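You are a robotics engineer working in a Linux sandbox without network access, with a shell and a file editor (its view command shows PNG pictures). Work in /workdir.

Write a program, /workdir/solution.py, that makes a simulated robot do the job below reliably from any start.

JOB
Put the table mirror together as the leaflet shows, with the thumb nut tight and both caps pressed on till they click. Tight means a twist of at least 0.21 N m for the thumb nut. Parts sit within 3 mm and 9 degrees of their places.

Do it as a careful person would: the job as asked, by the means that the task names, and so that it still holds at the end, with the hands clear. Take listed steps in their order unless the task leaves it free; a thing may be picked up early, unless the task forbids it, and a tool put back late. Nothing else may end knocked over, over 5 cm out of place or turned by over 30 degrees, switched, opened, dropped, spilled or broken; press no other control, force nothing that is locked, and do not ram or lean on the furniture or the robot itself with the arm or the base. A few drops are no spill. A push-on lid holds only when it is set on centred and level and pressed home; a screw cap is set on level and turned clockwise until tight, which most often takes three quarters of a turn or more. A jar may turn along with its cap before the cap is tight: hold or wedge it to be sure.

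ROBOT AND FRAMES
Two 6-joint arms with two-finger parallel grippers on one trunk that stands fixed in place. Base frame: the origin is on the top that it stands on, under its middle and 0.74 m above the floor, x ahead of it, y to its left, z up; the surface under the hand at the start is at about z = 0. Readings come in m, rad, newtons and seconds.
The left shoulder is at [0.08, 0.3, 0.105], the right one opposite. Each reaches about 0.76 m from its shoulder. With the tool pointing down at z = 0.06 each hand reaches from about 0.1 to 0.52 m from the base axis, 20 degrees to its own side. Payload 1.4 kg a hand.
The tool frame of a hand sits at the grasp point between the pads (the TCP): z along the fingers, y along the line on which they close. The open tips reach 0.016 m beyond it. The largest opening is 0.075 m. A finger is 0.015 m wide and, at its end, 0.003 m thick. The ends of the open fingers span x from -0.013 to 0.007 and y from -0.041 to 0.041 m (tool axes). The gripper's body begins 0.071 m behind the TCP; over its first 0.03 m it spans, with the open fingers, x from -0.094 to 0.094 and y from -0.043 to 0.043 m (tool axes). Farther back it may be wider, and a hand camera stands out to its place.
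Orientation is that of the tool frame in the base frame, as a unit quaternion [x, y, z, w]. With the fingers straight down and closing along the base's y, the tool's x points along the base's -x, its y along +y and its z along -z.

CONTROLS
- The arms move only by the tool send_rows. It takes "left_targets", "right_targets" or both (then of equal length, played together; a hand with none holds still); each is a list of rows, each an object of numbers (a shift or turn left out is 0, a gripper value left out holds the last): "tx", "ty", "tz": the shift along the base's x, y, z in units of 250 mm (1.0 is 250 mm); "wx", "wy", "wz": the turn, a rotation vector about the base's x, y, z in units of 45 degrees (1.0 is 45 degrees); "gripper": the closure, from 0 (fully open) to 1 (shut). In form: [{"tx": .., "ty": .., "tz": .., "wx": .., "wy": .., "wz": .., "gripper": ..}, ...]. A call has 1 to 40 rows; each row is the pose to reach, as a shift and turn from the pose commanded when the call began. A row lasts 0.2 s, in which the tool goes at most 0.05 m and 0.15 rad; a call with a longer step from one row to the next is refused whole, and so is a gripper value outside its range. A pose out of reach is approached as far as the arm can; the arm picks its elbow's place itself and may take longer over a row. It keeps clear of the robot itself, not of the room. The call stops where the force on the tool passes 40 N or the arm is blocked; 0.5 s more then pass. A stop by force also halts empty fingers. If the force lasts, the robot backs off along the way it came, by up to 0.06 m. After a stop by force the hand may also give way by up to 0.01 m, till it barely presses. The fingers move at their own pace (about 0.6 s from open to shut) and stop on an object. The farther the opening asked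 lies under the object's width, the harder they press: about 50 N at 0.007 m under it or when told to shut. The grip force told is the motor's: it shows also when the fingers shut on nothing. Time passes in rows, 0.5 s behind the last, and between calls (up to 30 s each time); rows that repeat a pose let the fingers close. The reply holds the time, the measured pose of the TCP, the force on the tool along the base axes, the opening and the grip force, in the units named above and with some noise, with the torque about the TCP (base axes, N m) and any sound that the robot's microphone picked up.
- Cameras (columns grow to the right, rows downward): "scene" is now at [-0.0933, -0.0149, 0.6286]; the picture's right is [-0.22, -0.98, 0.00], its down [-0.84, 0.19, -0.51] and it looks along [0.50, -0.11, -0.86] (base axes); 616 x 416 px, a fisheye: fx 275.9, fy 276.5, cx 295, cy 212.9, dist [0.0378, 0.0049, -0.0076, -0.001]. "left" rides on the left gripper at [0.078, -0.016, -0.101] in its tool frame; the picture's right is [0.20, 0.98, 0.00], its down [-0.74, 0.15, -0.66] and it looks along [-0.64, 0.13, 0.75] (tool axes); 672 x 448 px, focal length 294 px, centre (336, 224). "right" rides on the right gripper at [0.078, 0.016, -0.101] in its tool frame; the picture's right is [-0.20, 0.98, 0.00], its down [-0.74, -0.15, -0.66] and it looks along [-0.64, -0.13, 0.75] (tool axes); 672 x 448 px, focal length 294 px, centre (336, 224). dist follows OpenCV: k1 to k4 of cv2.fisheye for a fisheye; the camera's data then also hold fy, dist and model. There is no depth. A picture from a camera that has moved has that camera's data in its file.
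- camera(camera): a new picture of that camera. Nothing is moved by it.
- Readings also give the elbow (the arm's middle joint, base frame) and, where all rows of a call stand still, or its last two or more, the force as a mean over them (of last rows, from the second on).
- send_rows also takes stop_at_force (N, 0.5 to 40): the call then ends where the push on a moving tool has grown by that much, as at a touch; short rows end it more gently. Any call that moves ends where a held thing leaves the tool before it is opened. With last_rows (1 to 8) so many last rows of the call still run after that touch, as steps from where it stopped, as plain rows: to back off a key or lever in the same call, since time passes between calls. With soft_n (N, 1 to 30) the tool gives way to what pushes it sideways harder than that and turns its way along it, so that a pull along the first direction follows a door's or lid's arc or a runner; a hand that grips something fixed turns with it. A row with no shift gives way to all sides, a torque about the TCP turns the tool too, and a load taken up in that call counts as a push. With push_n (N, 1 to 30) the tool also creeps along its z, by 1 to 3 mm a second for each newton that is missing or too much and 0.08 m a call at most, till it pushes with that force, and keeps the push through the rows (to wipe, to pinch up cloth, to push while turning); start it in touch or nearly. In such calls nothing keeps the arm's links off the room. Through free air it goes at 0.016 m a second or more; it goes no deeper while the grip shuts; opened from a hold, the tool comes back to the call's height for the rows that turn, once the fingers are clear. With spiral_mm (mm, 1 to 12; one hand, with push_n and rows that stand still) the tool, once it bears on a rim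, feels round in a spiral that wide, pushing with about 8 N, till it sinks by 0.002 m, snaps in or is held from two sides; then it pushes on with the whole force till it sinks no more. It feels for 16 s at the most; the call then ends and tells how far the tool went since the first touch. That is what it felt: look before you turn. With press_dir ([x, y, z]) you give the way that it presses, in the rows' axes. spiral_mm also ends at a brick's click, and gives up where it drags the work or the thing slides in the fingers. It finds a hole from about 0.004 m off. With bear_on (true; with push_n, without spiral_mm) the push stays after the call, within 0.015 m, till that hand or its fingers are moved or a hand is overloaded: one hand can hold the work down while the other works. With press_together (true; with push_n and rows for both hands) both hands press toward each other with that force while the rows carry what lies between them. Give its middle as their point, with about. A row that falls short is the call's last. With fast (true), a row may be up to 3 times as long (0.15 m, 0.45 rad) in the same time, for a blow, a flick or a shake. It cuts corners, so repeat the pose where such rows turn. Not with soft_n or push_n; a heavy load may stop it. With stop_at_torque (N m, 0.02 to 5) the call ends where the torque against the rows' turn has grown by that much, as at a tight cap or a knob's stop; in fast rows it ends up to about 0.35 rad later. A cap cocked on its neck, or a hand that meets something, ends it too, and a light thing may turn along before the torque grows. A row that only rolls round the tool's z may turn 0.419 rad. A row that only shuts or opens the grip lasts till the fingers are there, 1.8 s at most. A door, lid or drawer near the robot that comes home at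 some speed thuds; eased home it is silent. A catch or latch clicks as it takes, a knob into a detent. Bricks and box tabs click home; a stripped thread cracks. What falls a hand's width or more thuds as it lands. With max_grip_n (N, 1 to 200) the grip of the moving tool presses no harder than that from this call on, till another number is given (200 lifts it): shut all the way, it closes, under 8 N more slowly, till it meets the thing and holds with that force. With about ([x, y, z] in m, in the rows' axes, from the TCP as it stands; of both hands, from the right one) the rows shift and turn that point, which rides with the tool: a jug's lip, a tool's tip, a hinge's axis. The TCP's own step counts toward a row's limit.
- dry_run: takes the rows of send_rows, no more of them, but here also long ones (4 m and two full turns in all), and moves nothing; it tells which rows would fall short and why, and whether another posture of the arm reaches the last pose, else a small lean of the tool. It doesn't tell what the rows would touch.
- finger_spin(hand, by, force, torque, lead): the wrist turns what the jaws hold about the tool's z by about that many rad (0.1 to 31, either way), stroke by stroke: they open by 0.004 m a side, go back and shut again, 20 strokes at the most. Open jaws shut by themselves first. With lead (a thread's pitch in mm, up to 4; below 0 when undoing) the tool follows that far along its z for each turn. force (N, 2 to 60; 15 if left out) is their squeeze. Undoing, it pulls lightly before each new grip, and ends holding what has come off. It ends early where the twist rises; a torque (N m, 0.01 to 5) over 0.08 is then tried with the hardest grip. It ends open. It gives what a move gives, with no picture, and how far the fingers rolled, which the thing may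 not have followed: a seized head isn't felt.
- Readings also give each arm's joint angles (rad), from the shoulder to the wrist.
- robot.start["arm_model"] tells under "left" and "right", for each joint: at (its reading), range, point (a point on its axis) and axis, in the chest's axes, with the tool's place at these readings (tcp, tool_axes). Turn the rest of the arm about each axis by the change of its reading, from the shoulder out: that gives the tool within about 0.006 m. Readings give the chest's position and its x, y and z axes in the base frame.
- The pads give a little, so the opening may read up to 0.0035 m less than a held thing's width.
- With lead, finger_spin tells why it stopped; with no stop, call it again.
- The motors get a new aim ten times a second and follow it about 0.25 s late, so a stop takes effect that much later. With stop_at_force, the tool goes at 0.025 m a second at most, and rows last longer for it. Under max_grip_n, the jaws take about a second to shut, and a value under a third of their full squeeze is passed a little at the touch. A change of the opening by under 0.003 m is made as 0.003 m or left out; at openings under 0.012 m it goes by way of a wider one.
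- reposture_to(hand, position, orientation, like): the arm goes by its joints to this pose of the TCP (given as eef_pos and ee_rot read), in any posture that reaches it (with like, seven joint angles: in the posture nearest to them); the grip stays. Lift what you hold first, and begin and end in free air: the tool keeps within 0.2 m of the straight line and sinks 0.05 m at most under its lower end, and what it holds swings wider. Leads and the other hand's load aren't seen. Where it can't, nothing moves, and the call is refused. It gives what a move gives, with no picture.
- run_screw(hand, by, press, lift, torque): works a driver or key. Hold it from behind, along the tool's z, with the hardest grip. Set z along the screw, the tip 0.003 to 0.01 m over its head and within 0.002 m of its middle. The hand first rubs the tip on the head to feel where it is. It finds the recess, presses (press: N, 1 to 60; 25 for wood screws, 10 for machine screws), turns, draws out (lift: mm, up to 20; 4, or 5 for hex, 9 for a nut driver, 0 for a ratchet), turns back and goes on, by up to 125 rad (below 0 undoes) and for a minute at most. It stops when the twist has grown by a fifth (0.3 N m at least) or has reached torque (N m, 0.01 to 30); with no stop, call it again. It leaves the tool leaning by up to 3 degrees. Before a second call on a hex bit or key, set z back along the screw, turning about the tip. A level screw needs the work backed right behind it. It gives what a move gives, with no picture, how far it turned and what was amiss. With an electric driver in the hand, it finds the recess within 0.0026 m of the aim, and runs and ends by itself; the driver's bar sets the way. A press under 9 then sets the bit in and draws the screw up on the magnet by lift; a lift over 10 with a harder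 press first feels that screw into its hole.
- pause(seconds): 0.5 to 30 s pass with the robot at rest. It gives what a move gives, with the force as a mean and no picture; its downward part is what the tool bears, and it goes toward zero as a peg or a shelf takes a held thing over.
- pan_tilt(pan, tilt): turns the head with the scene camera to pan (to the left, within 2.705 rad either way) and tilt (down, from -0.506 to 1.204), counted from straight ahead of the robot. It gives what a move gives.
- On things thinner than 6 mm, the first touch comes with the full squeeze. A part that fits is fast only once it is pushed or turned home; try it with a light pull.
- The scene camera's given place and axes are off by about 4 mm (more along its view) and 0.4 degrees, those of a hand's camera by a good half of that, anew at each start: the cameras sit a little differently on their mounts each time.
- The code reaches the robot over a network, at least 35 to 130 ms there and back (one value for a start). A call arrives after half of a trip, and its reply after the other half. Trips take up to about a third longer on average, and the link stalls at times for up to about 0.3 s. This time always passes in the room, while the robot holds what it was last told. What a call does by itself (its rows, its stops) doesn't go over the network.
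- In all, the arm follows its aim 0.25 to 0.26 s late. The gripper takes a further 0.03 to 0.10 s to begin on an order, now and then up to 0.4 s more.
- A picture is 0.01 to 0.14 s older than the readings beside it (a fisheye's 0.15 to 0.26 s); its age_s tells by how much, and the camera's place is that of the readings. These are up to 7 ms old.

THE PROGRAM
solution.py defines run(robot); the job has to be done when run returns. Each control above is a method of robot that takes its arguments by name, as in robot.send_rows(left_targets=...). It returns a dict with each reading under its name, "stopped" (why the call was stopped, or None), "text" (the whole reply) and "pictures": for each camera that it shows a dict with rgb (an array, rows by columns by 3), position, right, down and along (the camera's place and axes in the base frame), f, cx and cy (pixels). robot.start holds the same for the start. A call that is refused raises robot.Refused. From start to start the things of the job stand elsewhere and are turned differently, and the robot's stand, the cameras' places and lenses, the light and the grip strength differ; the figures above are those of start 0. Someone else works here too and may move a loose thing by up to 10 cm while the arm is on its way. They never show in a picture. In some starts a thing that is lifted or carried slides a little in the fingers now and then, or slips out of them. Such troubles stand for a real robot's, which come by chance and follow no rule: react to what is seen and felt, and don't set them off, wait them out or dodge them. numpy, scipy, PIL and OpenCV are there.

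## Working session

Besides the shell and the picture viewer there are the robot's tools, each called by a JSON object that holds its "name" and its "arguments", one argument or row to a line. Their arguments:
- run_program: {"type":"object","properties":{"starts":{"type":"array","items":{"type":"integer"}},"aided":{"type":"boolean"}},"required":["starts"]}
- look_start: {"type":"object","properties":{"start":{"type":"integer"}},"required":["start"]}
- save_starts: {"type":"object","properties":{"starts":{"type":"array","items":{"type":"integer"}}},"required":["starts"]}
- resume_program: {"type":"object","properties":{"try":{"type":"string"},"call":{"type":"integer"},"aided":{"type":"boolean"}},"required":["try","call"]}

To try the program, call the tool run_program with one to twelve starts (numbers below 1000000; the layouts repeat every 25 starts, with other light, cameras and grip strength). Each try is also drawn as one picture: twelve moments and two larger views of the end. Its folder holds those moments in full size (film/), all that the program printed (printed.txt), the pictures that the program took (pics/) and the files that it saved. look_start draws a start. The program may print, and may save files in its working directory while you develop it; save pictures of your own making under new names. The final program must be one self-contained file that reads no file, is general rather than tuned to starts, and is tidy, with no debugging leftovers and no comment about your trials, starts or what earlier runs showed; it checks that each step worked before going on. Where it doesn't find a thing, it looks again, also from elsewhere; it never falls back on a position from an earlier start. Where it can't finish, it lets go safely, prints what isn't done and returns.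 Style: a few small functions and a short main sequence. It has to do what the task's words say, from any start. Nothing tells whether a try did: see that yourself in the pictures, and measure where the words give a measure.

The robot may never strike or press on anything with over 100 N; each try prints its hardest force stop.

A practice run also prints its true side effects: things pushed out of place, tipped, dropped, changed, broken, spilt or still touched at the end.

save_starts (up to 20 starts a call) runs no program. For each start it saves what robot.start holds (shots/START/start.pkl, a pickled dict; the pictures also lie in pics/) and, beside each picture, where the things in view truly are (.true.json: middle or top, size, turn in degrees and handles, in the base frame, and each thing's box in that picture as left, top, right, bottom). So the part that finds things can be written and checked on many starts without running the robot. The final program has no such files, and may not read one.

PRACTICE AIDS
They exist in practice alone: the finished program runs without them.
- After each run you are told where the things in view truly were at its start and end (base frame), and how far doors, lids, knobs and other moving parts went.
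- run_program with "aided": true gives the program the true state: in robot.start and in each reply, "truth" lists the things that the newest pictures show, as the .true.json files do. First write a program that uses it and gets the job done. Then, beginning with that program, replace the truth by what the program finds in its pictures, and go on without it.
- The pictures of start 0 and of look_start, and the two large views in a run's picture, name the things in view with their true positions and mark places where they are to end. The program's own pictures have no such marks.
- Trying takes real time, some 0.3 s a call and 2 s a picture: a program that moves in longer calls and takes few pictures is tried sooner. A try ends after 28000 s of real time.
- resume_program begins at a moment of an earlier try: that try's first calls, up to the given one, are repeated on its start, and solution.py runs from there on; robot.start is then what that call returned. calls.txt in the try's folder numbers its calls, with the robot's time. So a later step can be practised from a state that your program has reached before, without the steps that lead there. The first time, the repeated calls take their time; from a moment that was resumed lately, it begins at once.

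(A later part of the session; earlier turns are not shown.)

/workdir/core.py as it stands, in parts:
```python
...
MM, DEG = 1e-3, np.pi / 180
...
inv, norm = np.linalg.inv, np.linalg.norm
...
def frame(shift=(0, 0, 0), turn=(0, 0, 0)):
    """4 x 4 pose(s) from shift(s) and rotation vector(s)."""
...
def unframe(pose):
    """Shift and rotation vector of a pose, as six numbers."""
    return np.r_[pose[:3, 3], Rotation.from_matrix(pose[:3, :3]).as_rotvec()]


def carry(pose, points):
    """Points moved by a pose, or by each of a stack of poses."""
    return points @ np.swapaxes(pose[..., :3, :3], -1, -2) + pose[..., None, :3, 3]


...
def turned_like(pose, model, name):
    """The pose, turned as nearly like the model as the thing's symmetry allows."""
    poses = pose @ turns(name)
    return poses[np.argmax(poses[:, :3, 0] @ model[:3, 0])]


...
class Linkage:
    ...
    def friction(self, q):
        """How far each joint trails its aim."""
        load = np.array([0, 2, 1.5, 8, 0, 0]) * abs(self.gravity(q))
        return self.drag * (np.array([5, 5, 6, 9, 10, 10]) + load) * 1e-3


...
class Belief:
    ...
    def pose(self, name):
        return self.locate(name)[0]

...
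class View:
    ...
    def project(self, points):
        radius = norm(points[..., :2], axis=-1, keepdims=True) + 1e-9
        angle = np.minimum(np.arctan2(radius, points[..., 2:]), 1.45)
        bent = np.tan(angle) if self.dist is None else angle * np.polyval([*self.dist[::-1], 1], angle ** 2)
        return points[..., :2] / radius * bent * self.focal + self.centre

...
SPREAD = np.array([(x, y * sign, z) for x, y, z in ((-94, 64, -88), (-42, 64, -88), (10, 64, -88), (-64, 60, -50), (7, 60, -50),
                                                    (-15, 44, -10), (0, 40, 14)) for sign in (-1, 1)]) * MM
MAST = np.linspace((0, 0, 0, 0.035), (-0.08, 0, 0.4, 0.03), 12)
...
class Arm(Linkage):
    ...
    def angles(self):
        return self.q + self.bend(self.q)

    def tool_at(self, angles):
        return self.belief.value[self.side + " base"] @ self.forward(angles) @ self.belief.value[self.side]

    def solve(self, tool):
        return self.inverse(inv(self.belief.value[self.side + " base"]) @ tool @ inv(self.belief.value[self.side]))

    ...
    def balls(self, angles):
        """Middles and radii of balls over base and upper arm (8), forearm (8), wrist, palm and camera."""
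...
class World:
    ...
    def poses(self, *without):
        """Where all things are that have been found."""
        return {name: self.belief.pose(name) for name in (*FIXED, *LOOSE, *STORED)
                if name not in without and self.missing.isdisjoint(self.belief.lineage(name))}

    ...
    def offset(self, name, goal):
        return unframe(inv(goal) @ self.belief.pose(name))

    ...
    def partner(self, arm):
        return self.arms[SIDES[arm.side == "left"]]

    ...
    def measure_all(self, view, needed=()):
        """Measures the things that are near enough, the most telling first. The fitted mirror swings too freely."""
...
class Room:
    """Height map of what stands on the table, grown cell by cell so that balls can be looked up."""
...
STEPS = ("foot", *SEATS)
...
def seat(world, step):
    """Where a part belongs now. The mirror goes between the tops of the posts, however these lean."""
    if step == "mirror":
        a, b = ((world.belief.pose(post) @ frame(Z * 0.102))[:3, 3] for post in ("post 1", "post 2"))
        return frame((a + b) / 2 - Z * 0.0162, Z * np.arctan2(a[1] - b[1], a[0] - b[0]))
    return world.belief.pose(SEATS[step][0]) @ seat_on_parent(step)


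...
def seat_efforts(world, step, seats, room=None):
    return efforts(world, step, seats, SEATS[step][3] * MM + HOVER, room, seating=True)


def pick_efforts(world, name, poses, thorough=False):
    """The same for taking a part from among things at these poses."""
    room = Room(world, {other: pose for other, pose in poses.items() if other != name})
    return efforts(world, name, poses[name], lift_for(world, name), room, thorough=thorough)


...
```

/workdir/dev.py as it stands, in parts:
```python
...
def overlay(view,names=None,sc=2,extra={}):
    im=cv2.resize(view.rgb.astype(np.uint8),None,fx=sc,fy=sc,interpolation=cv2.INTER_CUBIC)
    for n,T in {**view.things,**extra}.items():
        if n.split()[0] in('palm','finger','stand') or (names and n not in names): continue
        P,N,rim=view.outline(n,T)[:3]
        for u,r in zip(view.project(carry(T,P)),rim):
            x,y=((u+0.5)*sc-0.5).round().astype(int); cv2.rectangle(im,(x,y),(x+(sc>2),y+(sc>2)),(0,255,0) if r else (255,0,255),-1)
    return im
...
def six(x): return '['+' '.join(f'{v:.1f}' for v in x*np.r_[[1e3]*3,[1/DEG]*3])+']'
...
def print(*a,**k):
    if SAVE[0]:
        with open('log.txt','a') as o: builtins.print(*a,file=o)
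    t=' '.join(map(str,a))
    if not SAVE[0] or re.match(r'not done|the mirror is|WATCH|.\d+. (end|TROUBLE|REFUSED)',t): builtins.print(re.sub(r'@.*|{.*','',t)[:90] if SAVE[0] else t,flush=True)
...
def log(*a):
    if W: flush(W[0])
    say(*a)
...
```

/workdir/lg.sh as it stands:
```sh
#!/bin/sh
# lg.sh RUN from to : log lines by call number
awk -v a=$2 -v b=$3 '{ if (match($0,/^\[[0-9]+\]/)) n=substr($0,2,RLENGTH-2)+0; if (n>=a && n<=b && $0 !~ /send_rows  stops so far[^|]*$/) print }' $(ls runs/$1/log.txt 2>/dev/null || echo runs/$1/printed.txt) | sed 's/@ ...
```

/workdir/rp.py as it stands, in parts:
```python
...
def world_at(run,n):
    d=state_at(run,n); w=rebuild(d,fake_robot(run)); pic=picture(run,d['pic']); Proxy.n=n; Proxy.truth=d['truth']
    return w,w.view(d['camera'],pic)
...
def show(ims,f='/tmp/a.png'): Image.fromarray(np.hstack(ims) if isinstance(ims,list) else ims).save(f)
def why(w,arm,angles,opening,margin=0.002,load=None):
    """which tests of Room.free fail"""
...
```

```bash
cd /workdir && ./lg.sh 030_start226 0 62 150; echo ...; ./lg.sh 030_start226 415 665 150 | grep -v -E "^\[(4[4-6]|49|50|6[0-1]|6[3-5])[0-9]\] look"; ./lg.sh 030_start242 98 112 250; cat /tmp/drop0.txt | wc -l
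```

```text
[9] look l hant 91/191 | 
[17] look r hant 91/182 | 
[17] CHECKPOINT foot 21s
[18] guess s leaflet 1.27 [0.56 0.03] up1
[18] guess s foot 1.0 [ 0.3  -0.17] up1
[18] guess s rack 0.74 [ 0.52 -0.24] up1
[18] guess s holder 1.0 [0.2  0.08] up1
[18] guess s crossbar 1.06 [0.34 0.06] up1
[18] guess s column 1.22 [0.11 0.03] up1
[18] guess s cap 1 1.05 [ 0.47 -0.1 ] up1
[18] guess s cap 2 0.99 [ 0.13 -0.18] up1
[18] guess s nut 1.02 [0.2  0.59] up1
[18] look s foo 99/94 rac 90/114 hol 91/104 cro 66/120 col 82/36 cap1 99/30 cap2 89/45 !nut 25/34 p0.4 | 
[19] look l cro 80/73 | 
[20] look r  | 
[22] look l foo 98/174 hol 95/90 pos1 78/76 pos2 92/71 cro 74/57 col 69/147 cap2 84/90 | 
[25] look r rac 96/169 mir 78/148 cap1 90/129 | 
[28] look l !hol 70/32 p1.0 cro 92/169 foo 65>3mm>90/178 | 
[31] look r cro 99/48 | 
[34] look l !nut 27/74 p0.8 | 
[36] look l !nut 28/76 p0.8 | 
[38] look l  | 
[40] look l !nut 24/89 p0.8 | 
[42] guess l nut 0.45 [0.01 0.51] up1
[42] look l !nut 16/132 p0.7 | 
[45] guess r nut 0.57 [ 0.11 -0.59] up1
[45] look r  | 
[46] guess s nut 1.01 [ 0.73 -0.59] up1
[46] look s foo 68/68 rac 80/122 hol 89/101 pos2 78/37 !pos1 59/37 p0.9 cro 67/126 mir 78/83 col 72/37 cap1 82/30 !nut 13/25 p0.4 | 
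[49] look r foo 92/75 mir 96/71 | 
[50] TROUBLE not found: nut @ _run_module_as_main>_run_code>run>survey>search
setback: not found: nut
[50] CHECKPOINT foot 220s
[52] guess s nut 1.01 [ 0.15 -0.58] up1
[52] look s foo 78/92 rac 84/121 hol 98/94 pos2 74/36 pos1 70/38 cro 69/124 mir 77/82 col 80/37 cap2 86/47 cap1 89/30 !nut 15/31 p0.0 | 
[53] look l  | 
[54] look r  | 
[56] look r nut 89/42 | 
[58] guess r nut 0.42 [ 0.11 -0.43] up1
[58] look r !nut 30/120 p0.0 | 
[62] guess l nut 1.38 [ 0.23 -0.05] up1
[62] look l hol 73/123 pos2 83/71 pos1 75/91 cro 76/129 !col 37/60 p0.5 nut 88/128 | 
...
[416] look r pos1 91/144 foo 99/53 cro 82/53 pos2 76/94 cap1 87/59 col 97/40 !nut 49/89 p0.1 | 
[416] steered right [-0.5 0.1 0.5 -0.4 0.0 -0.5] 4 calls
[420] send_rows  heard: snap
done: cap 1
[422] CHECKPOINT cap 2 1260s
[423] look s foo 87/61 rac 70/38 hol 82/121 cro 74/75 pos2 74/35 cap1 78/35 cap2 85/48 !nut 43/31 p0.1 | 
[423] choice left 2 16.6
[427] look l cro 89/20 cap2 80/154 | 
[428] send_rows  left hand out of reach, approached as far as the arm can: row 3 (row 3: the arm would meet the other arm; short by 0.005 m and 0.0 ra
[429] look l cap2 67/166 | 
[430] send_rows  left hand out of reach, approached as far as the arm can: row 1 (row 1: the arm would meet the other arm; short by 0.011 m and 0.0 ra
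[431] send_rows  left hand out of reach, approached as far as the arm can: row 1 (row 1: the arm would meet the other arm; short by 0.01 m and 0.0 rad
[432] send_rows  left hand out of reach, approached as far as the arm can: row 1 (row 1: the arm would meet the other arm; short by 0.01 m and 0.0 rad
[433] send_rows  left hand out of reach, approached as far as the arm can: row 1 (row 1: the arm would meet the other arm; short by 0.01 m and 0.0 rad
[434] send_rows  left hand out of reach, approached as far as the arm can: row 1 (row 1: the arm would meet the other arm; short by 0.011 m and 0.0 ra
[435] send_rows  left hand out of reach, approached as far as the arm can: row 1 (row 1: the arm would meet the other arm; short by 0.01 m and 0.0 rad
[436] look l cap2 68/167 | 
[437] send_rows  left hand out of reach, approached as far as the arm can: row 1 (row 1: the arm would meet the other arm; short by 0.009 m and 0.0 ra
[438] send_rows  left hand out of reach, approached as far as the arm can: row 1 (row 1: the arm would meet the other arm; short by 0.01 m and 0.0 rad
[439] send_rows  left hand out of reach, approached as far as the arm can: row 1 (row 1: the arm would meet the other arm; short by 0.01 m and 0.0 rad
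[440] send_rows  left hand out of reach, approached as far as the arm can: row 1 (row 1: the arm would meet the other arm; short by 0.009 m and 0.0 ra
[441] send_rows  left hand out of reach, approached as far as the arm can: row 1 (row 1: the arm would meet the other arm; short by 0.009 m and 0.0 ra
[442] send_rows  left hand out of reach, approached as far as the arm can: row 1 (row 1: the arm would meet the other arm; short by 0.01 m and 0.0 rad
[444] send_rows  left hand out of reach, approached as far as the arm can: row 1 (row 1: the arm would meet the other arm; short by 0.009 m and 0.0 ra
[445] send_rows  left hand out of reach, approached as far as the arm can: row 1 (row 1: the arm would meet the other arm; short by 0.009 m and 0.0 ra
[446] send_rows  left hand out of reach, approached as far as the arm can: row 1 (row 1: the arm would meet the other arm; short by 0.009 m and 0.0 ra
[447] send_rows  left hand out of reach, approached as far as the arm can: row 1 (row 1: the arm would meet the other arm; short by 0.009 m and 0.0 ra
[448] send_rows  left hand out of reach, approached as far as the arm can: row 1 (row 1: the arm would meet the other arm; short by 0.008 m and 0.0 ra
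[449] send_rows  left hand out of reach, approached as far as the arm can: row 1 (row 1: the arm would meet the other arm; short by 0.008 m and 0.0 ra
[451] send_rows  left hand out of reach, approached as far as the arm can: row 1 (row 1: the arm would meet the other arm; short by 0.011 m and 0.017 
[452] send_rows  left hand out of reach, approached as far as the arm can: row 1 (row 1: the arm would meet the other arm; short by 0.008 m and 0.0 ra
[453] send_rows  left hand out of reach, approached as far as the arm can: row 1 (row 1: the arm would meet the other arm; short by 0.009 m and 0.0 ra
[454] send_rows  left hand out of reach, approached as far as the arm can: row 1 (row 1: the arm would meet the other arm; short by 0.008 m and 0.0 ra
[455] send_rows  left hand out of reach, approached as far as the arm can: row 1 (row 1: the arm would meet the other arm; short by 0.008 m and 0.0 ra
[456] send_rows  left hand out of reach, approached as far as the arm can: row 1 (row 1: the arm would meet the other arm; short by 0.008 m and 0.0 ra
[458] send_rows  left hand out of reach, approached as far as the arm can: row 1 (row 1: the arm would meet the other arm; short by 0.007 m and 0.0 ra
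[459] send_rows  left hand out of reach, approached as far as the arm can: row 1 (row 1: the arm would meet the other arm; short by 0.008 m and 0.0 ra
[460] send_rows  left hand out of reach, approached as far as the arm can: row 1 (row 1: the arm would meet the other arm; short by 0.008 m and 0.0 ra
[461] send_rows  left hand out of reach, approached as far as the arm can: row 1 (row 1: the arm would meet the other arm; short by 0.007 m and 0.0 ra
[462] send_rows  left hand out of reach, approached as far as the arm can: row 1 (row 1: the arm would meet the other arm; short by 0.007 m and 0.0 ra
[463] send_rows  left hand out of reach, approached as far as the arm can: row 1 (row 1: the arm would meet the other arm; short by 0.007 m and 0.0 ra
[465] send_rows  left hand out of reach, approached as far as the arm can: row 1 (row 1: the arm would meet the other arm; short by 0.008 m and 0.0 ra
[466] send_rows  left hand out of reach, approached as far as the arm can: row 1 (row 1: the arm would meet the other arm; short by 0.008 m and 0.0 ra
[467] send_rows  left hand out of reach, approached as far as the arm can: row 1 (row 1: the arm would meet the other arm; short by 0.008 m and 0.0 ra
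[468] send_rows  left hand out of reach, approached as far as the arm can: row 1 (row 1: the arm would meet the other arm; short by 0.008 m and 0.0 ra
[469] send_rows  left hand out of reach, approached as far as the arm can: row 1 (row 1: the arm would meet the other arm; short by 0.008 m and 0.0 ra
[470] send_rows  left hand out of reach, approached as far as the arm can: row 1 (row 1: the arm would meet the other arm; short by 0.007 m and 0.0 ra
[470] TROUBLE the left hand does not get to its place @ fit_part>fetch>pick>reach_for>steer
setback: the left hand does not get to its place
[470] CHECKPOINT cap 2 1310s
[471] look s rac 69>3mm>82/104 hol 72/77 !pos2 64/38 p0.9 | 
[471] choice left 2 16.6
[473] look l cro 91/24 cap2 86/146 | 
[474] send_rows  left hand out of reach, approached as far as the arm can: row 4 (row 4: the arm would meet the other arm; short by 0.012 m and 0.0 ra
[475] look l cap2 79/166 | 
[476] send_rows  left hand out of reach, approached as far as the arm can: row 1 (row 1: the arm would meet the other arm; short by 0.011 m and 0.0 ra
[477] send_rows  left hand out of reach, approached as far as the arm can: row 1 (row 1: the arm would meet the other arm; short by 0.013 m and 0.0 ra
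[478] send_rows  left hand out of reach, approached as far as the arm can: row 1 (row 1: the arm would meet the other arm; short by 0.012 m and 0.0 ra
[479] send_rows  left hand out of reach, approached as far as the arm can: row 1 (row 1: the arm would meet the other arm; short by 0.012 m and 0.0 ra
[480] send_rows  left hand out of reach, approached as far as the arm can: row 1 (row 1: the arm would meet the other arm; short by 0.011 m and 0.0 ra
[481] send_rows  left hand out of reach, approached as far as the arm can: row 1 (row 1: the arm would meet the other arm; short by 0.012 m and 0.0 ra
[482] look l cap2 79/166 | 
[483] send_rows  left hand out of reach, approached as far as the arm can: row 1 (row 1: the arm would meet the other arm; short by 0.012 m and 0.0 ra
[484] send_rows  left hand out of reach, approached as far as the arm can: row 1 (row 1: the arm would meet the other arm; short by 0.011 m and 0.0 ra
[485] send_rows  left hand out of reach, approached as far as the arm can: row 1 (row 1: the arm would meet the other arm; short by 0.011 m and 0.0 ra
[486] send_rows  left hand out of reach, approached as far as the arm can: row 1 (row 1: the arm would meet the other arm; short by 0.012 m and 0.0 ra
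[487] send_rows  left hand out of reach, approached as far as the arm can: row 1 (row 1: the arm would meet the other arm; short by 0.011 m and 0.0 ra
[488] send_rows  left hand out of reach, approached as far as the arm can: row 1 (row 1: the arm would meet the other arm; short by 0.01 m and 0.0 rad
[489] look l cap2 76/163 | 
[490] send_rows  left hand out of reach, approached as far as the arm can: row 1 (row 1: the arm would meet the other arm; short by 0.011 m and 0.0 ra
[491] send_rows  left hand out of reach, approached as far as the arm can: row 1 (row 1: the arm would meet the other arm; short by 0.01 m and 0.0 rad
[492] send_rows  left hand out of reach, approached as far as the arm can: row 1 (row 1: the arm would meet the other arm; short by 0.01 m and 0.0 rad
[493] send_rows  left hand out of reach, approached as far as the arm can: row 1 (row 1: the arm would meet the other arm; short by 0.01 m and 0.0 rad
[494] send_rows  left hand out of reach, approached as far as the arm can: row 1 (row 1: the arm would meet the other arm; short by 0.011 m and 0.0 ra
[495] send_rows  left hand out of reach, approached as far as the arm can: row 1 (row 1: the arm would meet the other arm; short by 0.01 m and 0.0 rad
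[497] send_rows  left hand out of reach, approached as far as the arm can: row 1 (row 1: the arm would meet the other arm; short by 0.01 m and 0.0 rad
[498] send_rows  left hand out of reach, approached as far as the arm can: row 1 (row 1: the arm would meet the other arm; short by 0.01 m and 0.0 rad
[499] send_rows  left hand out of reach, approached as far as the arm can: row 1 (row 1: the arm would meet the other arm; short by 0.01 m and 0.0 rad
[500] send_rows  left hand out of reach, approached as far as the arm can: row 1 (row 1: the arm would meet the other arm; short by 0.01 m and 0.0 rad
[501] send_rows  left hand out of reach, approached as far as the arm can: row 1 (row 1: the arm would meet the other arm; short by 0.01 m and 0.0 rad
[502] send_rows  left hand out of reach, approached as far as the arm can: row 1 (row 1: the arm would meet the other arm; short by 0.01 m and 0.0 rad
[504] send_rows  left hand out of reach, approached as far as the arm can: row 1 (row 1: the arm would meet the other arm; short by 0.011 m and 0.0 ra
[505] send_rows  left hand out of reach, approached as far as the arm can: row 1 (row 1: the arm would meet the other arm; short by 0.009 m and 0.0 ra
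[506] send_rows  left hand out of reach, approached as far as the arm can: row 1 (row 1: the arm would meet the other arm; short by 0.009 m and 0.0 ra
[507] send_rows  left hand out of reach, approached as far as the arm can: row 1 (row 1: the arm would meet the other arm; short by 0.009 m and 0.0 ra
[508] send_rows  left hand out of reach, approached as far as the arm can: row 1 (row 1: the arm would meet the other arm; short by 0.011 m and 0.0 ra
[509] send_rows  left hand out of reach, approached as far as the arm can: row 1 (row 1: the arm would meet the other arm; short by 0.009 m and 0.0 ra
[510] look l cap2 78/162 | 
[511] send_rows  left hand out of reach, approached as far as the arm can: row 1 (row 1: the arm would meet the other arm; short by 0.011 m and 0.0 ra
[512] send_rows  left hand out of reach, approached as far as the arm can: row 1 (row 1: the arm would meet the other arm; short by 0.01 m and 0.0 rad
[513] send_rows  left hand out of reach, approached as far as the arm can: row 1 (row 1: the arm would meet the other arm; short by 0.009 m and 0.0 ra
[514] send_rows  left hand out of reach, approached as far as the arm can: row 1 (row 1: the arm would meet the other arm; short by 0.009 m and 0.0 ra
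[515] send_rows  left hand out of reach, approached as far as the arm can: row 1 (row 1: the arm would meet the other arm; short by 0.009 m and 0.0 ra
[516] send_rows  left hand out of reach, approached as far as the arm can: row 1 (row 1: the arm would meet the other arm; short by 0.009 m and 0.0 ra
[516] TROUBLE the left hand does not get to its place @ fit_part>fetch>pick>reach_for>steer
setback: the left hand does not get to its place
[516] CHECKPOINT cap 2 1342s
[517] look s rac 78/106 hol 78/77 !pos2 58/38 p0.9 | 
[517] choice left 2 16.6
[519] look l cro 95/24 cap2 89/152 | 
[520] send_rows  left hand out of reach, approached as far as the arm can: row 3 (row 3: the arm would meet the other arm; short by 0.009 m and 0.0 ra
[521] look l cap2 72/173 | 
[522] send_rows  left hand out of reach, approached as far as the arm can: row 1 (row 1: the arm would meet the other arm; short by 0.011 m and 0.0 ra
[523] send_rows  left hand out of reach, approached as far as the arm can: row 1 (row 1: the arm would meet the other arm; short by 0.011 m and 0.0 ra
[524] send_rows  left hand out of reach, approached as far as the arm can: row 1 (row 1: the arm would meet the other arm; short by 0.011 m and 0.0 ra
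[525] send_rows  left hand out of reach, approached as far as the arm can: row 1 (row 1: the arm would meet the other arm; short by 0.009 m and 0.0 ra
[526] send_rows  left hand out of reach, approached as far as the arm can: row 1 (row 1: the arm would meet the other arm; short by 0.01 m and 0.0 rad
< truncated lines 151-170 >
...hand out of reach, approached as far as the arm can: row 1 (row 1: the arm would meet the other arm; short by 0.009 m and 0.0 ra
[547] send_rows  left hand out of reach, approached as far as the arm can: row 1 (row 1: the arm would meet the other arm; short by 0.008 m and 0.0 ra
[548] send_rows  left hand out of reach, approached as far as the arm can: row 1 (row 1: the arm would meet the other arm; short by 0.009 m and 0.0 ra
[549] look l cap2 69>1mm>80/159 | 
[550] send_rows  left hand out of reach, approached as far as the arm can: row 1 (row 1: the arm would meet the other arm; short by 0.008 m and 0.017 
[551] send_rows  left hand out of reach, approached as far as the arm can: row 1 (row 1: the arm would meet the other arm; short by 0.007 m and 0.017 
[552] send_rows  left hand out of reach, approached as far as the arm can: row 1 (row 1: the arm would meet the other arm; short by 0.008 m and 0.017 
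[553] send_rows  left hand out of reach, approached as far as the arm can: row 1 (row 1: the arm would meet the other arm; short by 0.008 m and 0.017 
[556] look l cap2 79/168 | 
[556] steered left [0.7 0.3 0.9 -0.6 -0.2 -0.2] 36 calls
[556] at cap 2 pitch 30 roll 0 up -0.9
[559] look l cap2 79/111 | 
[559] in hand cap 2 [-0.8 -0.0 -1.6 -0.1 0.3 0.1] w21.9
[559] halfway [240.0 220.0 0.0 0.0 0.0 30.0] [240.0 220.0 0.0 0.0 0.0 30.0]
[562] look l cap2 97/116 | 
[564] look l cap2 97/120 | 
[564] steered cap 2 [0.9 -0.4 -1.1 -0.0 -0.0 -0.1] 3 calls
[568] lowered cap 2 [-0.4 -1.0 1.9 -0.1 0.2 -0.4]
[571] look l cap2 90/150 | 
[571] released cap 2 None [0.7 0.9 0.0 -0.0 0.0 -0.9]
[571] choice right 2 12.2
[573] send_rows  right hand out of reach, approached as far as the arm can: row 36 (row 36: the arm would meet the other arm; short by 0.029 m and 0.0
[574] look r hol 88/47 cap2 96/141 | 
[575] send_rows  right hand out of reach, approached as far as the arm can: row 1 (row 1: the arm would meet the other arm; short by 0.012 m and 0.0 r
[576] look r hol 87/46 cap2 91/141 | 
[577] send_rows  right hand out of reach, approached as far as the arm can: row 1 (row 1: the arm would meet the other arm; short by 0.016 m and 0.017
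[578] send_rows  right hand out of reach, approached as far as the arm can: row 1 (row 1: the arm would meet the other arm; short by 0.014 m and 0.017
[579] send_rows  right hand out of reach, approached as far as the arm can: row 1 (row 1: the arm would meet the other arm; short by 0.017 m and 0.017
[580] send_rows  right hand out of reach, approached as far as the arm can: row 1 (row 1: the arm would meet the other arm; short by 0.016 m and 0.017
[581] send_rows  right hand out of reach, approached as far as the arm can: row 1 (row 1: the arm would meet the other arm; short by 0.015 m and 0.017
[582] send_rows  right hand out of reach, approached as far as the arm can: row 1 (row 1: the arm would meet the other arm; short by 0.016 m and 0.017
[583] look r hol 92/41 cap2 95/143 | 
[584] send_rows  right hand out of reach, approached as far as the arm can: row 1 (row 1: the arm would meet the other arm; short by 0.014 m and 0.017
[585] send_rows  right hand out of reach, approached as far as the arm can: row 1 (row 1: the arm would meet the other arm; short by 0.015 m and 0.017
[586] send_rows  right hand out of reach, approached as far as the arm can: row 1 (row 1: the arm would meet the other arm; short by 0.017 m and 0.017
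[587] send_rows  right hand out of reach, approached as far as the arm can: row 1 (row 1: the arm would meet the other arm; short by 0.015 m and 0.017
[588] send_rows  right hand out of reach, approached as far as the arm can: row 1 (row 1: the arm would meet the other arm; short by 0.015 m and 0.017
[589] send_rows  right hand out of reach, approached as far as the arm can: row 1 (row 1: the arm would meet the other arm; short by 0.017 m and 0.017
[590] look r hol 94/40 cap2 94/143 | 
[591] send_rows  right hand out of reach, approached as far as the arm can: row 1 (row 1: the arm would meet the other arm; short by 0.015 m and 0.017
[592] send_rows  right hand out of reach, approached as far as the arm can: row 1 (row 1: the arm would meet the other arm; short by 0.017 m and 0.017
[593] send_rows  right hand out of reach, approached as far as the arm can: row 1 (row 1: the arm would meet the other arm; short by 0.016 m and 0.017
[594] send_rows  right hand out of reach, approached as far as the arm can: row 1 (row 1: the arm would meet the other arm; short by 0.016 m and 0.017
[595] send_rows  right hand out of reach, approached as far as the arm can: row 1 (row 1: the arm would meet the other arm; short by 0.015 m and 0.017
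[596] send_rows  right hand out of reach, approached as far as the arm can: row 1 (row 1: the arm would meet the other arm; short by 0.015 m and 0.017
[597] look r hol 92/40 cap2 93/143 | 
[598] send_rows  right hand out of reach, approached as far as the arm can: row 1 (row 1: the arm would meet the other arm; short by 0.015 m and 0.017
[599] send_rows  right hand out of reach, approached as far as the arm can: row 1 (row 1: the arm would meet the other arm; short by 0.017 m and 0.017
[600] send_rows  right hand out of reach, approached as far as the arm can: row 1 (row 1: the arm would meet the other arm; short by 0.015 m and 0.017
[601] send_rows  right hand out of reach, approached as far as the arm can: row 1 (row 1: the arm would meet the other arm; short by 0.015 m and 0.017
[602] send_rows  right hand out of reach, approached as far as the arm can: row 1 (row 1: the arm would meet the other arm; short by 0.015 m and 0.017
[603] send_rows  right hand out of reach, approached as far as the arm can: row 1 (row 1: the arm would meet the other arm; short by 0.015 m and 0.017
[605] send_rows  right hand out of reach, approached as far as the arm can: row 1 (row 1: the arm would meet the other arm; short by 0.015 m and 0.017
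[606] send_rows  right hand out of reach, approached as far as the arm can: row 1 (row 1: the arm would meet the other arm; short by 0.016 m and 0.017
[607] send_rows  right hand out of reach, approached as far as the arm can: row 1 (row 1: the arm would meet the other arm; short by 0.015 m and 0.017
[608] send_rows  right hand out of reach, approached as far as the arm can: row 1 (row 1: the arm would meet the other arm; short by 0.015 m and 0.017
[609] send_rows  right hand out of reach, approached as far as the arm can: row 1 (row 1: the arm would meet the other arm; short by 0.016 m and 0.017
[610] send_rows  right hand out of reach, approached as far as the arm can: row 1 (row 1: the arm would meet the other arm; short by 0.014 m and 0.017
[612] send_rows  right hand out of reach, approached as far as the arm can: row 1 (row 1: the arm would meet the other arm; short by 0.015 m and 0.017
[613] send_rows  right hand out of reach, approached as far as the arm can: row 1 (row 1: the arm would meet the other arm; short by 0.016 m and 0.017
[614] send_rows  right hand out of reach, approached as far as the arm can: row 1 (row 1: the arm would meet the other arm; short by 0.016 m and 0.017
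[615] send_rows  right hand out of reach, approached as far as the arm can: row 1 (row 1: the arm would meet the other arm; short by 0.016 m and 0.017
[616] send_rows  right hand out of reach, approached as far as the arm can: row 1 (row 1: the arm would meet the other arm; short by 0.015 m and 0.017
[617] send_rows  right hand out of reach, approached as far as the arm can: row 1 (row 1: the arm would meet the other arm; short by 0.015 m and 0.017
[617] TROUBLE the right hand does not get to its place @ fit_part>fetch>pick>reach_for>steer
setback: the right hand does not get to its place
[617] CHECKPOINT cap 2 1446s
[618] choice right 2 12.2
[619] send_rows  right hand out of reach, approached as far as the arm can: row 1 (row 1: the arm would meet the other arm; short by 0.026 m and 0.017
[620] look r hol 88/38 cap2 96/145 | 
[621] send_rows  right hand out of reach, approached as far as the arm can: row 1 (row 1: the arm would meet the other arm; short by 0.012 m and 0.0 r
[622] look r hol 89/38 cap2 94/148 | 
[623] send_rows  right hand out of reach, approached as far as the arm can: row 1 (row 1: the arm would meet the other arm; short by 0.017 m and 0.017
[624] send_rows  right hand out of reach, approached as far as the arm can: row 1 (row 1: the arm would meet the other arm; short by 0.017 m and 0.017
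[625] send_rows  right hand out of reach, approached as far as the arm can: row 1 (row 1: the arm would meet the other arm; short by 0.016 m and 0.017
[626] send_rows  right hand out of reach, approached as far as the arm can: row 1 (row 1: the arm would meet the other arm; short by 0.016 m and 0.017
[627] send_rows  right hand out of reach, approached as far as the arm can: row 1 (row 1: the arm would meet the other arm; short by 0.015 m and 0.017
[628] send_rows  right hand out of reach, approached as far as the arm can: row 1 (row 1: the arm would meet the other arm; short by 0.015 m and 0.017
[629] look r hol 91/38 cap2 96/146 | 
[630] send_rows  right hand out of reach, approached as far as the arm can: row 1 (row 1: the arm would meet the other arm; short by 0.018 m and 0.017
[631] send_rows  right hand out of reach, approached as far as the arm can: row 1 (row 1: the arm would meet the other arm; short by 0.015 m and 0.017
[632] send_rows  right hand out of reach, approached as far as the arm can: row 1 (row 1: the arm would meet the other arm; short by 0.016 m and 0.017
[633] send_rows  right hand out of reach, approached as far as the arm can: row 1 (row 1: the arm would meet the other arm; short by 0.016 m and 0.017
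[634] send_rows  right hand out of reach, approached as far as the arm can: row 1 (row 1: the arm would meet the other arm; short by 0.016 m and 0.017
[635] send_rows  right hand out of reach, approached as far as the arm can: row 1 (row 1: the arm would meet the other arm; short by 0.016 m and 0.017
[637] send_rows  right hand out of reach, approached as far as the arm can: row 1 (row 1: the arm would meet the other arm; short by 0.016 m and 0.017
[638] send_rows  right hand out of reach, approached as far as the arm can: row 1 (row 1: the arm would meet the other arm; short by 0.016 m and 0.017
[639] send_rows  right hand out of reach, approached as far as the arm can: row 1 (row 1: the arm would meet the other arm; short by 0.017 m and 0.017
[640] send_rows  right hand out of reach, approached as far as the arm can: row 1 (row 1: the arm would meet the other arm; short by 0.016 m and 0.017
[641] send_rows  right hand out of reach, approached as far as the arm can: row 1 (row 1: the arm would meet the other arm; short by 0.016 m and 0.017
[642] send_rows  right hand out of reach, approached as far as the arm can: row 1 (row 1: the arm would meet the other arm; short by 0.016 m and 0.017
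[644] send_rows  right hand out of reach, approached as far as the arm can: row 1 (row 1: the arm would meet the other arm; short by 0.016 m and 0.017
[645] send_rows  right hand out of reach, approached as far as the arm can: row 1 (row 1: the arm would meet the other arm; short by 0.016 m and 0.017
[646] send_rows  right hand out of reach, approached as far as the arm can: row 1 (row 1: the arm would meet the other arm; short by 0.015 m and 0.017
[647] send_rows  right hand out of reach, approached as far as the arm can: row 1 (row 1: the arm would meet the other arm; short by 0.016 m and 0.017
[648] send_rows  right hand out of reach, approached as far as the arm can: row 1 (row 1: the arm would meet the other arm; short by 0.015 m and 0.017
[649] send_rows  right hand out of reach, approached as far as the arm can: row 1 (row 1: the arm would meet the other arm; short by 0.016 m and 0.017
[651] send_rows  right hand out of reach, approached as far as the arm can: row 1 (row 1: the arm would meet the other arm; short by 0.016 m and 0.017
[652] send_rows  right hand out of reach, approached as far as the arm can: row 1 (row 1: the arm would meet the other arm; short by 0.018 m and 0.017
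[653] send_rows  right hand out of reach, approached as far as the arm can: row 1 (row 1: the arm would meet the other arm; short by 0.015 m and 0.017
[654] send_rows  right hand out of reach, approached as far as the arm can: row 1 (row 1: the arm would meet the other arm; short by 0.015 m and 0.017
[655] send_rows  right hand out of reach, approached as far as the arm can: row 1 (row 1: the arm would meet the other arm; short by 0.015 m and 0.017
[656] send_rows  right hand out of reach, approached as far as the arm can: row 1 (row 1: the arm would meet the other arm; short by 0.016 m and 0.017
[658] send_rows  right hand out of reach, approached as far as the arm can: row 1 (row 1: the arm would meet the other arm; short by 0.016 m and 0.017
[659] send_rows  right hand out of reach, approached as far as the arm can: row 1 (row 1: the arm would meet the other arm; short by 0.017 m and 0.017
[660] send_rows  right hand out of reach, approached as far as the arm can: row 1 (row 1: the arm would meet the other arm; short by 0.017 m and 0.017
[661] send_rows  right hand out of reach, approached as far as the arm can: row 1 (row 1: the arm would meet the other arm; short by 0.017 m and 0.017
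[662] send_rows  right hand out of reach, approached as far as the arm can: row 1 (row 1: the arm would meet the other arm; short by 0.016 m and 0.017
[663] send_rows  right hand out of reach, approached as far as the arm can: row 1 (row 1: the arm would meet the other arm; short by 0.017 m and 0.017
[663] TROUBLE the right hand does not get to its place @ fit_part>fetch>pick>reach_for>steer
setback: the right hand does not get to its place
[663] CHECKPOINT cap 2 1474s
[664] look s !rac 53/103 p0.5 hol 81/108 !pos2 36/28 p1.0 cap2 94/20 | 
[664] choice right 2 12.2
[665] send_rows  right hand out of reach, approached as far as the arm can: row 1 (row 1: the arm would meet the other arm; short by 0.028 m and 0.017
[98] lowered column [0.6 -0.2 -0.2 -0.2 -0.3 0.2]
[101] look l foo 96/141 hol 98/52 pos1 96/115 col 97/160 | 
[101] released column foot [-0.1 0.3 0.1 -0.1 -0.2 -1.2]
done: column
[101] CHECKPOINT crossbar 305s
[102] look s foo 90/88 rac 60>3mm>78/80 cro 81/177 hol 68/65 mir 79/77 col 82/23 cap1 89/31 cap2 96/32 | 
[102] choice left 0 1.8
[104] look l cro 99/137 foo 84/94 hol 98/73 col 78/75 | 
[105] send_rows  left hand out of reach, approached as far as the arm can: row 3 (row 3: the arm would meet the robot's body; short by 0.007 m and 0.0 rad)
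[105] TROUBLE the left arm was stopped @ fit_part>fetch>pick>reach_for>glide>follow>send>command
setback: the left arm was stopped
[105] CHECKPOINT crossbar 311s
[106] look s !foo 62/53 p0.7 rac 69>1mm>77/115 cro 79/59 mir 77/80 cap1 89/31 cap2 96/32 nut 77/31 | 
[106] choice right 4 2.0
[109] look r cro 95/226 | 
[111] look r cro 94/134 | 
98
```

```bash
cd /workdir && cat > lg.sh <<'EOF'
#!/bin/sh
# lg.sh RUN from to : log lines by call number (repeats of "out of reach" folded, at most 90 lines)
awk -v a=$2 -v b=$3 '{ if (match($0,/^\[[0-9]+\]/)) n=substr($0,2,RLENGTH-2)+0; if (n>=a && n<=b && $0 !~ /^setback|CHECKPOINT/) { r=($0 ~ /out of reach, appr/); if (!(r && seen++>2)) print } }' $(ls runs/$1/log.txt 2>/dev/null || echo runs/$1/printed.txt) | sed 's/@ .*assemble>/@ /; s/hand out of reach, approached as far as the arm can//' | cut -c1-${4:-170} | head -${5:-90}
EOF
cat t_c.py; export OMP_NUM_THREADS=1; cat > t_x.py <<'EOF'
from rp import *
run='030_start246'; ims=[]
for n in (307,313,327,333):
    w,v=world_at(run,n); w.measure_all(v,['foot','crossbar','post 1'])
    v.things['s']=inv(v.pose)@seat(w,'post 1')@frame(Z*0.025); u=v.project(v.things.pop('s')[None,:3,3])[0]
    sc=5;h=40; x,y=u.round().astype(int)
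    ims.append(np.vstack([overlay(v,nm,sc)[(y-h)*sc:(y+h)*sc,(x-h)*sc:(x+h)*sc] for nm in (['x'],['post 1','crossbar'])]))
    print(n,six(w.offset('post 1',turned_like(seat(w,'post 1'),w.belief.pose('post 1'),'post 1'))),six(unframe(w.belief.value['crossbar'])))
show(ims)
EOF
timeout 200 python t_x.py | grep -v look
```

```text
"""t_c.py RUN name n n n ... : crops after measuring"""
from rp import *
run,name=sys.argv[1:3]; ims=[]
for n in map(int,sys.argv[3:]):
    w,v=world_at(run,n); w.measure_all(v); flush(w)
    ims.append(crop(v,name,sc=3,half=55))
show(ims)
307 [-0.3 0.6 25.6 0.4 0.0 -0.0] [-0.0 0.4 66.3 0.1 0.0 -0.1]
313 [0.3 -0.9 13.8 1.8 -1.1 2.1] [-0.0 0.4 66.3 0.1 0.0 -0.2]
327 [0.1 0.3 25.2 0.1 -0.1 0.2] [-0.2 0.2 66.2 0.2 0.1 -0.5]
333 [0.4 -1.8 15.0 2.3 -1.6 1.9] [-0.2 0.3 66.3 0.2 0.1 -0.6]
```

View /tmp/a.png

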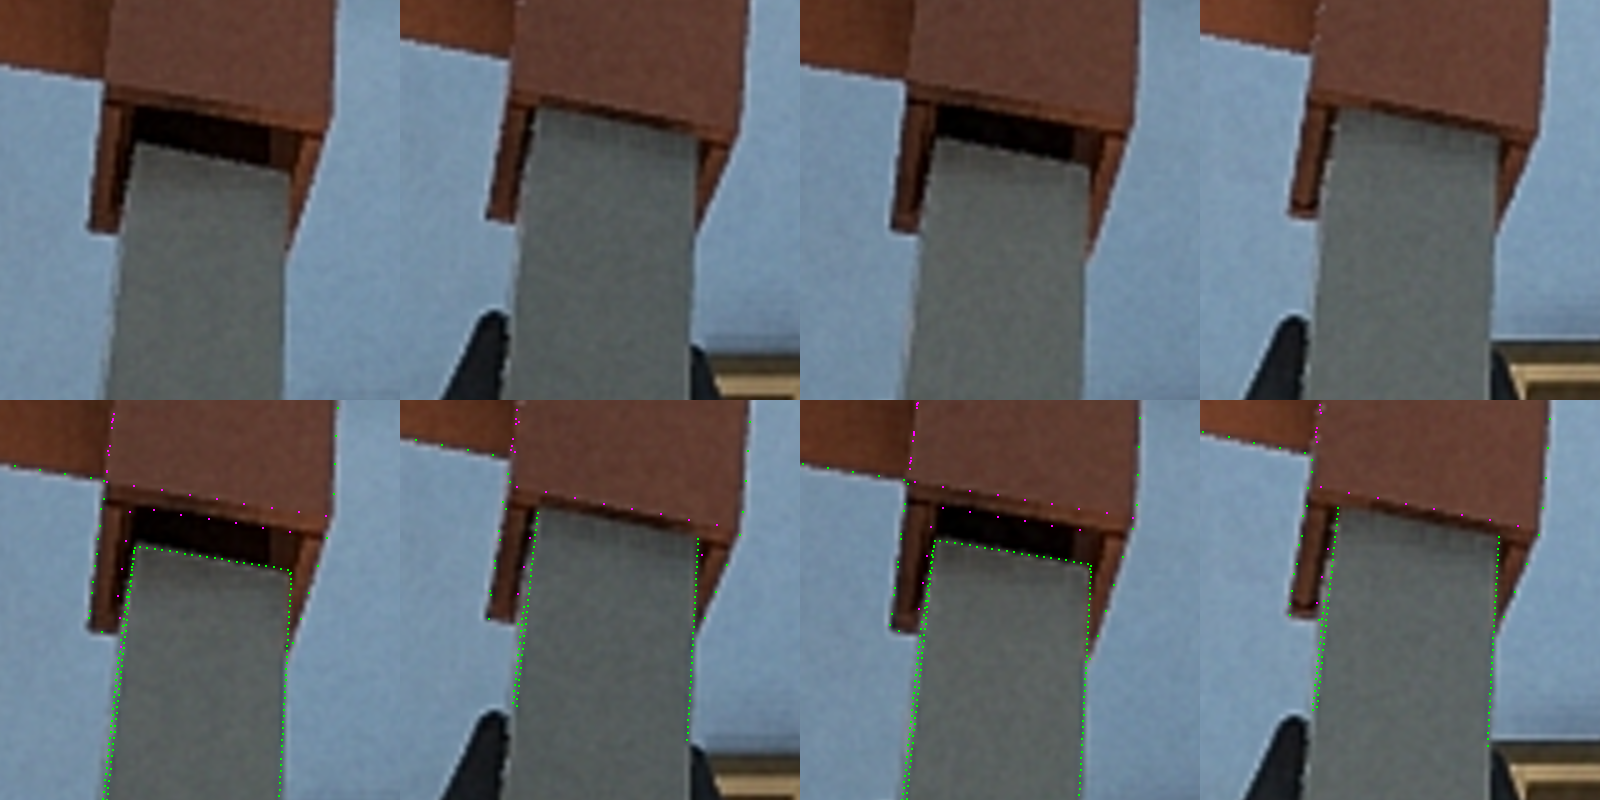

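```bash
cd /workdir && export OMP_NUM_THREADS=1; cat > t_x.py <<'EOF'
from rp import *
run='030_start246'; ims=[]
for n in (307,313):
    w,v=world_at(run,n); arm=w.arms['left']
    print(n,'q',arm.q,'tool',unframe(w.belief.pose('left')),why(w,arm,arm.angles(),arm.opening), arm.drag, arm.friction(arm.q)*1e3)
    ims.append(overlay(v,['x'],1))
arm=w.arms['left']; goal=turned_like(seat(w,'post 1'),w.belief.pose('post 1'),'post 1')@inv(w.belief.value['post 1'])
for h in (25,20,15,10,5,0): print(h,(arm.solve(frame(Z*h*MM)@goal)*1e3).round(), why(w,arm,arm.solve(frame(Z*h*MM)@goal),arm.opening))
show(ims)
EOF
timeout 200 python t_x.py | grep -v look; sed -n 305,316p runs/030_start246/calls.txt | cut -c1-200; ls runs/030_start246/film
```

```text
307 q [ 1.21 -0.33  2.    1.18  1.93  0.73] tool [ 0.16  0.1   0.15  0.52  2.64 -0.09] ([], 'own 105', 'lee 0.360') [1.43 0.82 1.03 1.01 1.14 0.94] [ 7.16  8.38 14.52 11.78 11.43  9.38]
313 q [ 1.23 -0.36  2.07  1.12  1.95  0.78] tool [ 0.16  0.1   0.14  0.47  2.63 -0.11] ([], 'own 105', 'lee 0.417') [1.43 0.82 1.03 1.01 1.14 0.94] [ 7.16  8.04 14.59 11.95 11.43  9.38]
25 [1206. -307. 1997. 1159. 1885.  775.] ([], 'own 106', 'lee 0.359')
20 [1206. -309. 2018. 1140. 1885.  775.] ([], 'own 104', 'lee 0.378')
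15 [1206. -311. 2039. 1121. 1886.  776.] ([], 'own 103', 'lee 0.397')
10 [1207. -312. 2060. 1102. 1886.  776.] ([], 'own 102', 'lee 0.416')
5 [1207. -313. 2081. 1082. 1886.  777.] ([], 'own 101', 'lee 0.436')
0 [1208. -314. 2101. 1063. 1886.  777.] ([], 'own 100', 'lee 0.455')
305 653.6 s send_rows
306 654.9 s send_rows
307 655.0 s camera
308 656.8 s send_rows
309 658.2 s send_rows
310 659.8 s send_rows
311 661.0 s send_rows
312 678.8 s send_rows
313 678.9 s camera
314 680.5 s send_rows
315 680.6 s camera
316 682.5 s send_rows
00_0s.png
01_50s.png
02_107s.png
03_158s.png
04_221s.png
05_356s.png
06_500s.png
07_717s.png
08_797s.png
09_924s.png
10_1093s.png
11_1270s.png
```

View /tmp/a.png

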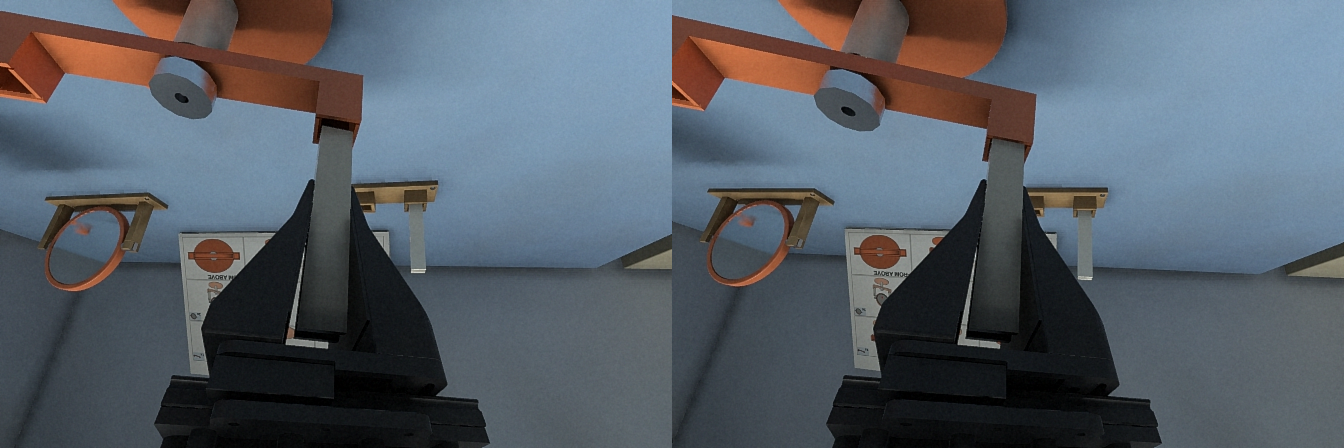

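```bash
cd /workdir && export OMP_NUM_THREADS=1; cat > t_x.py <<'EOF'
from rp import *
w,v=world_at('030_start241',41)
print({k:unframe(p)[[0,1,5]].round(3).tolist() for k,p in w.poses().items()})
picks = {name: pick_efforts(w, name, w.poses(*STEPS[:k])) for k, name in enumerate(STEPS)}
print({k:np.min(p,1).round(1).tolist() for k,p in picks.items()})
def gaps(w,arm,angles):
    m,r=arm.balls(angles[None]); pts=carry(arm.tool_at(angles[None]),SPREAD); m=np.hstack([m,pts])[0]; r=np.r_[r,[0.005]*len(SPREAD)]
    p=w.partner(arm); pm,pr=p.balls(p.angles()); d=cdist(m,pm)-r[:,None]-pr; i,j=np.unravel_index(d.argmin(),d.shape)
    dm=cdist(m,MAST[:,:3])-r[:,None]-MAST[:,3]; a,b=np.unravel_index(dm.argmin(),dm.shape)
    own=cdist(m[16:],m[:6])-0.05-r[16:,None]; c,e=np.unravel_index(own.argmin(),own.shape)
    return f'other {d.min()*1e3:.0f} mine {i} {m[i].round(3)} its {j} {pm[j].round(3)} | mast {dm.min()*1e3:.0f} {a} {m[a].round(3)} {b}| own {own.min()*1e3:.0f} {c+16} {e}'
for run,n,side in (('030_start226',436,'left'),('030_start226',482,'left'),('030_start226',556,'left'),('030_start226',574,'right'),('030_start226',583,'right'),('030_start242',106,'left')):
    w,v=world_at(run,n); print(n,gaps(w,w.arms[side],w.arms[side].angles()))
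w,v=world_at('030_start226',423); print(unframe(w.belief.pose('foot')))
print(pick_efforts(w,'cap 2',w.poses(),True).min(1), seat_efforts(w,'cap 2',seat(w,'cap 2'),Room(w,w.poses('cap 2'))).min(1))
EOF
timeout 300 python t_x.py | grep -v look; grep site runs/030_start226/log.txt; grep -c ok /tmp/drop0.txt; grep FAIL /tmp/drop0.txt | cut -c1-140
```

```text
{'leaflet': [0.554, -0.031, -0.739], 'rack': [0.555, -0.345, -0.777], 'holder': [0.228, -0.022, -0.779], 'foot': [0.326, -0.22, -0.942], 'crossbar': [0.158, -0.239, -0.975], 'column': [0.349, -0.103, -0.097], 'cap 1': [0.455, -0.122, -0.689], 'cap 2': [0.395, -0.378, -0.193], 'nut': [0.233, -0.393, -0.05], 'post 1': [0.251, -0.045, -0.775], 'post 2': [0.204, 0.001, -0.772], 'mirror': [0.555, -0.345, -0.775]}
{'foot': [1.3, 0.6], 'column': [1.1, 0.7], 'crossbar': [2.3, 2.4], 'nut': [inf, 0.5], 'post 1': [0.9, 0.7], 'post 2': [0.8, 0.8], 'mirror': [inf, 1.2], 'cap 1': [1.3, 0.9], 'cap 2': [inf, 0.8]}
436 other 21 mine 48 [ 0.13 -0.25  0.1 ] its 1 [ 0.08 -0.3   0.1 ] | mast 105 10 [0.12 0.02 0.28] 7| own 240 45 5
482 other 19 mine 48 [ 0.13 -0.25  0.1 ] its 1 [ 0.08 -0.3   0.1 ] | mast 104 10 [0.12 0.02 0.29] 7| own 238 45 5
556 other 18 mine 48 [ 0.13 -0.25  0.09] its 1 [ 0.08 -0.3   0.1 ] | mast 102 10 [0.12 0.02 0.28] 7| own 245 45 5
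574 other 36 mine 16 [0.23 0.21 0.26] its 29 [0.2  0.27 0.32] | mast 130 7 [ 0.12 -0.12  0.3 ] 7| own 247 36 5
583 other 34 mine 16 [0.23 0.21 0.26] its 29 [0.2  0.27 0.32] | mast 130 7 [ 0.12 -0.12  0.3 ] 7| own 248 36 5
106 other 199 mine 16 [ 0.12 -0.03  0.19] its 2 [ 0.06 -0.3   0.14] | mast 20 49 [0.04 0.02 0.07] 2| own 107 46 1
[ 0.31 -0.12 -0.   -0.    0.   -2.43]
[1.14 2.96] [  inf 10.99]
[65] site [300.0 -120.0 0.0 -0.0 -0.0 -105.0]
90
35 FAIL cap 1 (90, 0) [ 0.26 -0.14] 0s the cap 1 is out of reach|the cap 1 is out of reach|the cap 1 is out of reach|the cap 1 is out of rea
50 FAIL crossbar (90, 90) [ 0.16 -0.06] 54s cro-50|halfway|NO ROUTE, rising|NO ROUTE, rising|NO ROUTE, rising|no free way for the left arm|h
52 FAIL cap 1 (90, 0) [0.26 0.03] 0s the cap 1 is out of reach|the cap 1 is out of reach|the cap 1 is out of reach|the cap 1 is out of reach
53 FAIL crossbar (90, 90) [ 0.08 -0.14] 0s the crossbar is out of reach|the crossbar is out of reach|the crossbar is out of reach|the crossb
57 FAIL cap 1 (90, 0) [ 0.22 -0.08] 0s the cap 1 is out of reach|the cap 1 is out of reach|the cap 1 is out of reach|the cap 1 is out of rea
68 FAIL column (90, 15) [ 0.23 -0.11] 48s col-50|halfway|NO ROUTE, rising|NO ROUTE, rising|NO ROUTE, rising|no free way for the left arm|hal
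71 FAIL cap 1 (90, 0) [0.23 0.03] 1s the cap 1 is out of reach|the cap 1 is out of reach|the cap 1 is out of reach|the cap 1 is out of reach
90 FAIL post 2 (90, 90) [0.12 0.12] 0s the post 2 is out of reach|the post 2 is out of reach|the post 2 is out of reach|the post 2 is out of
```

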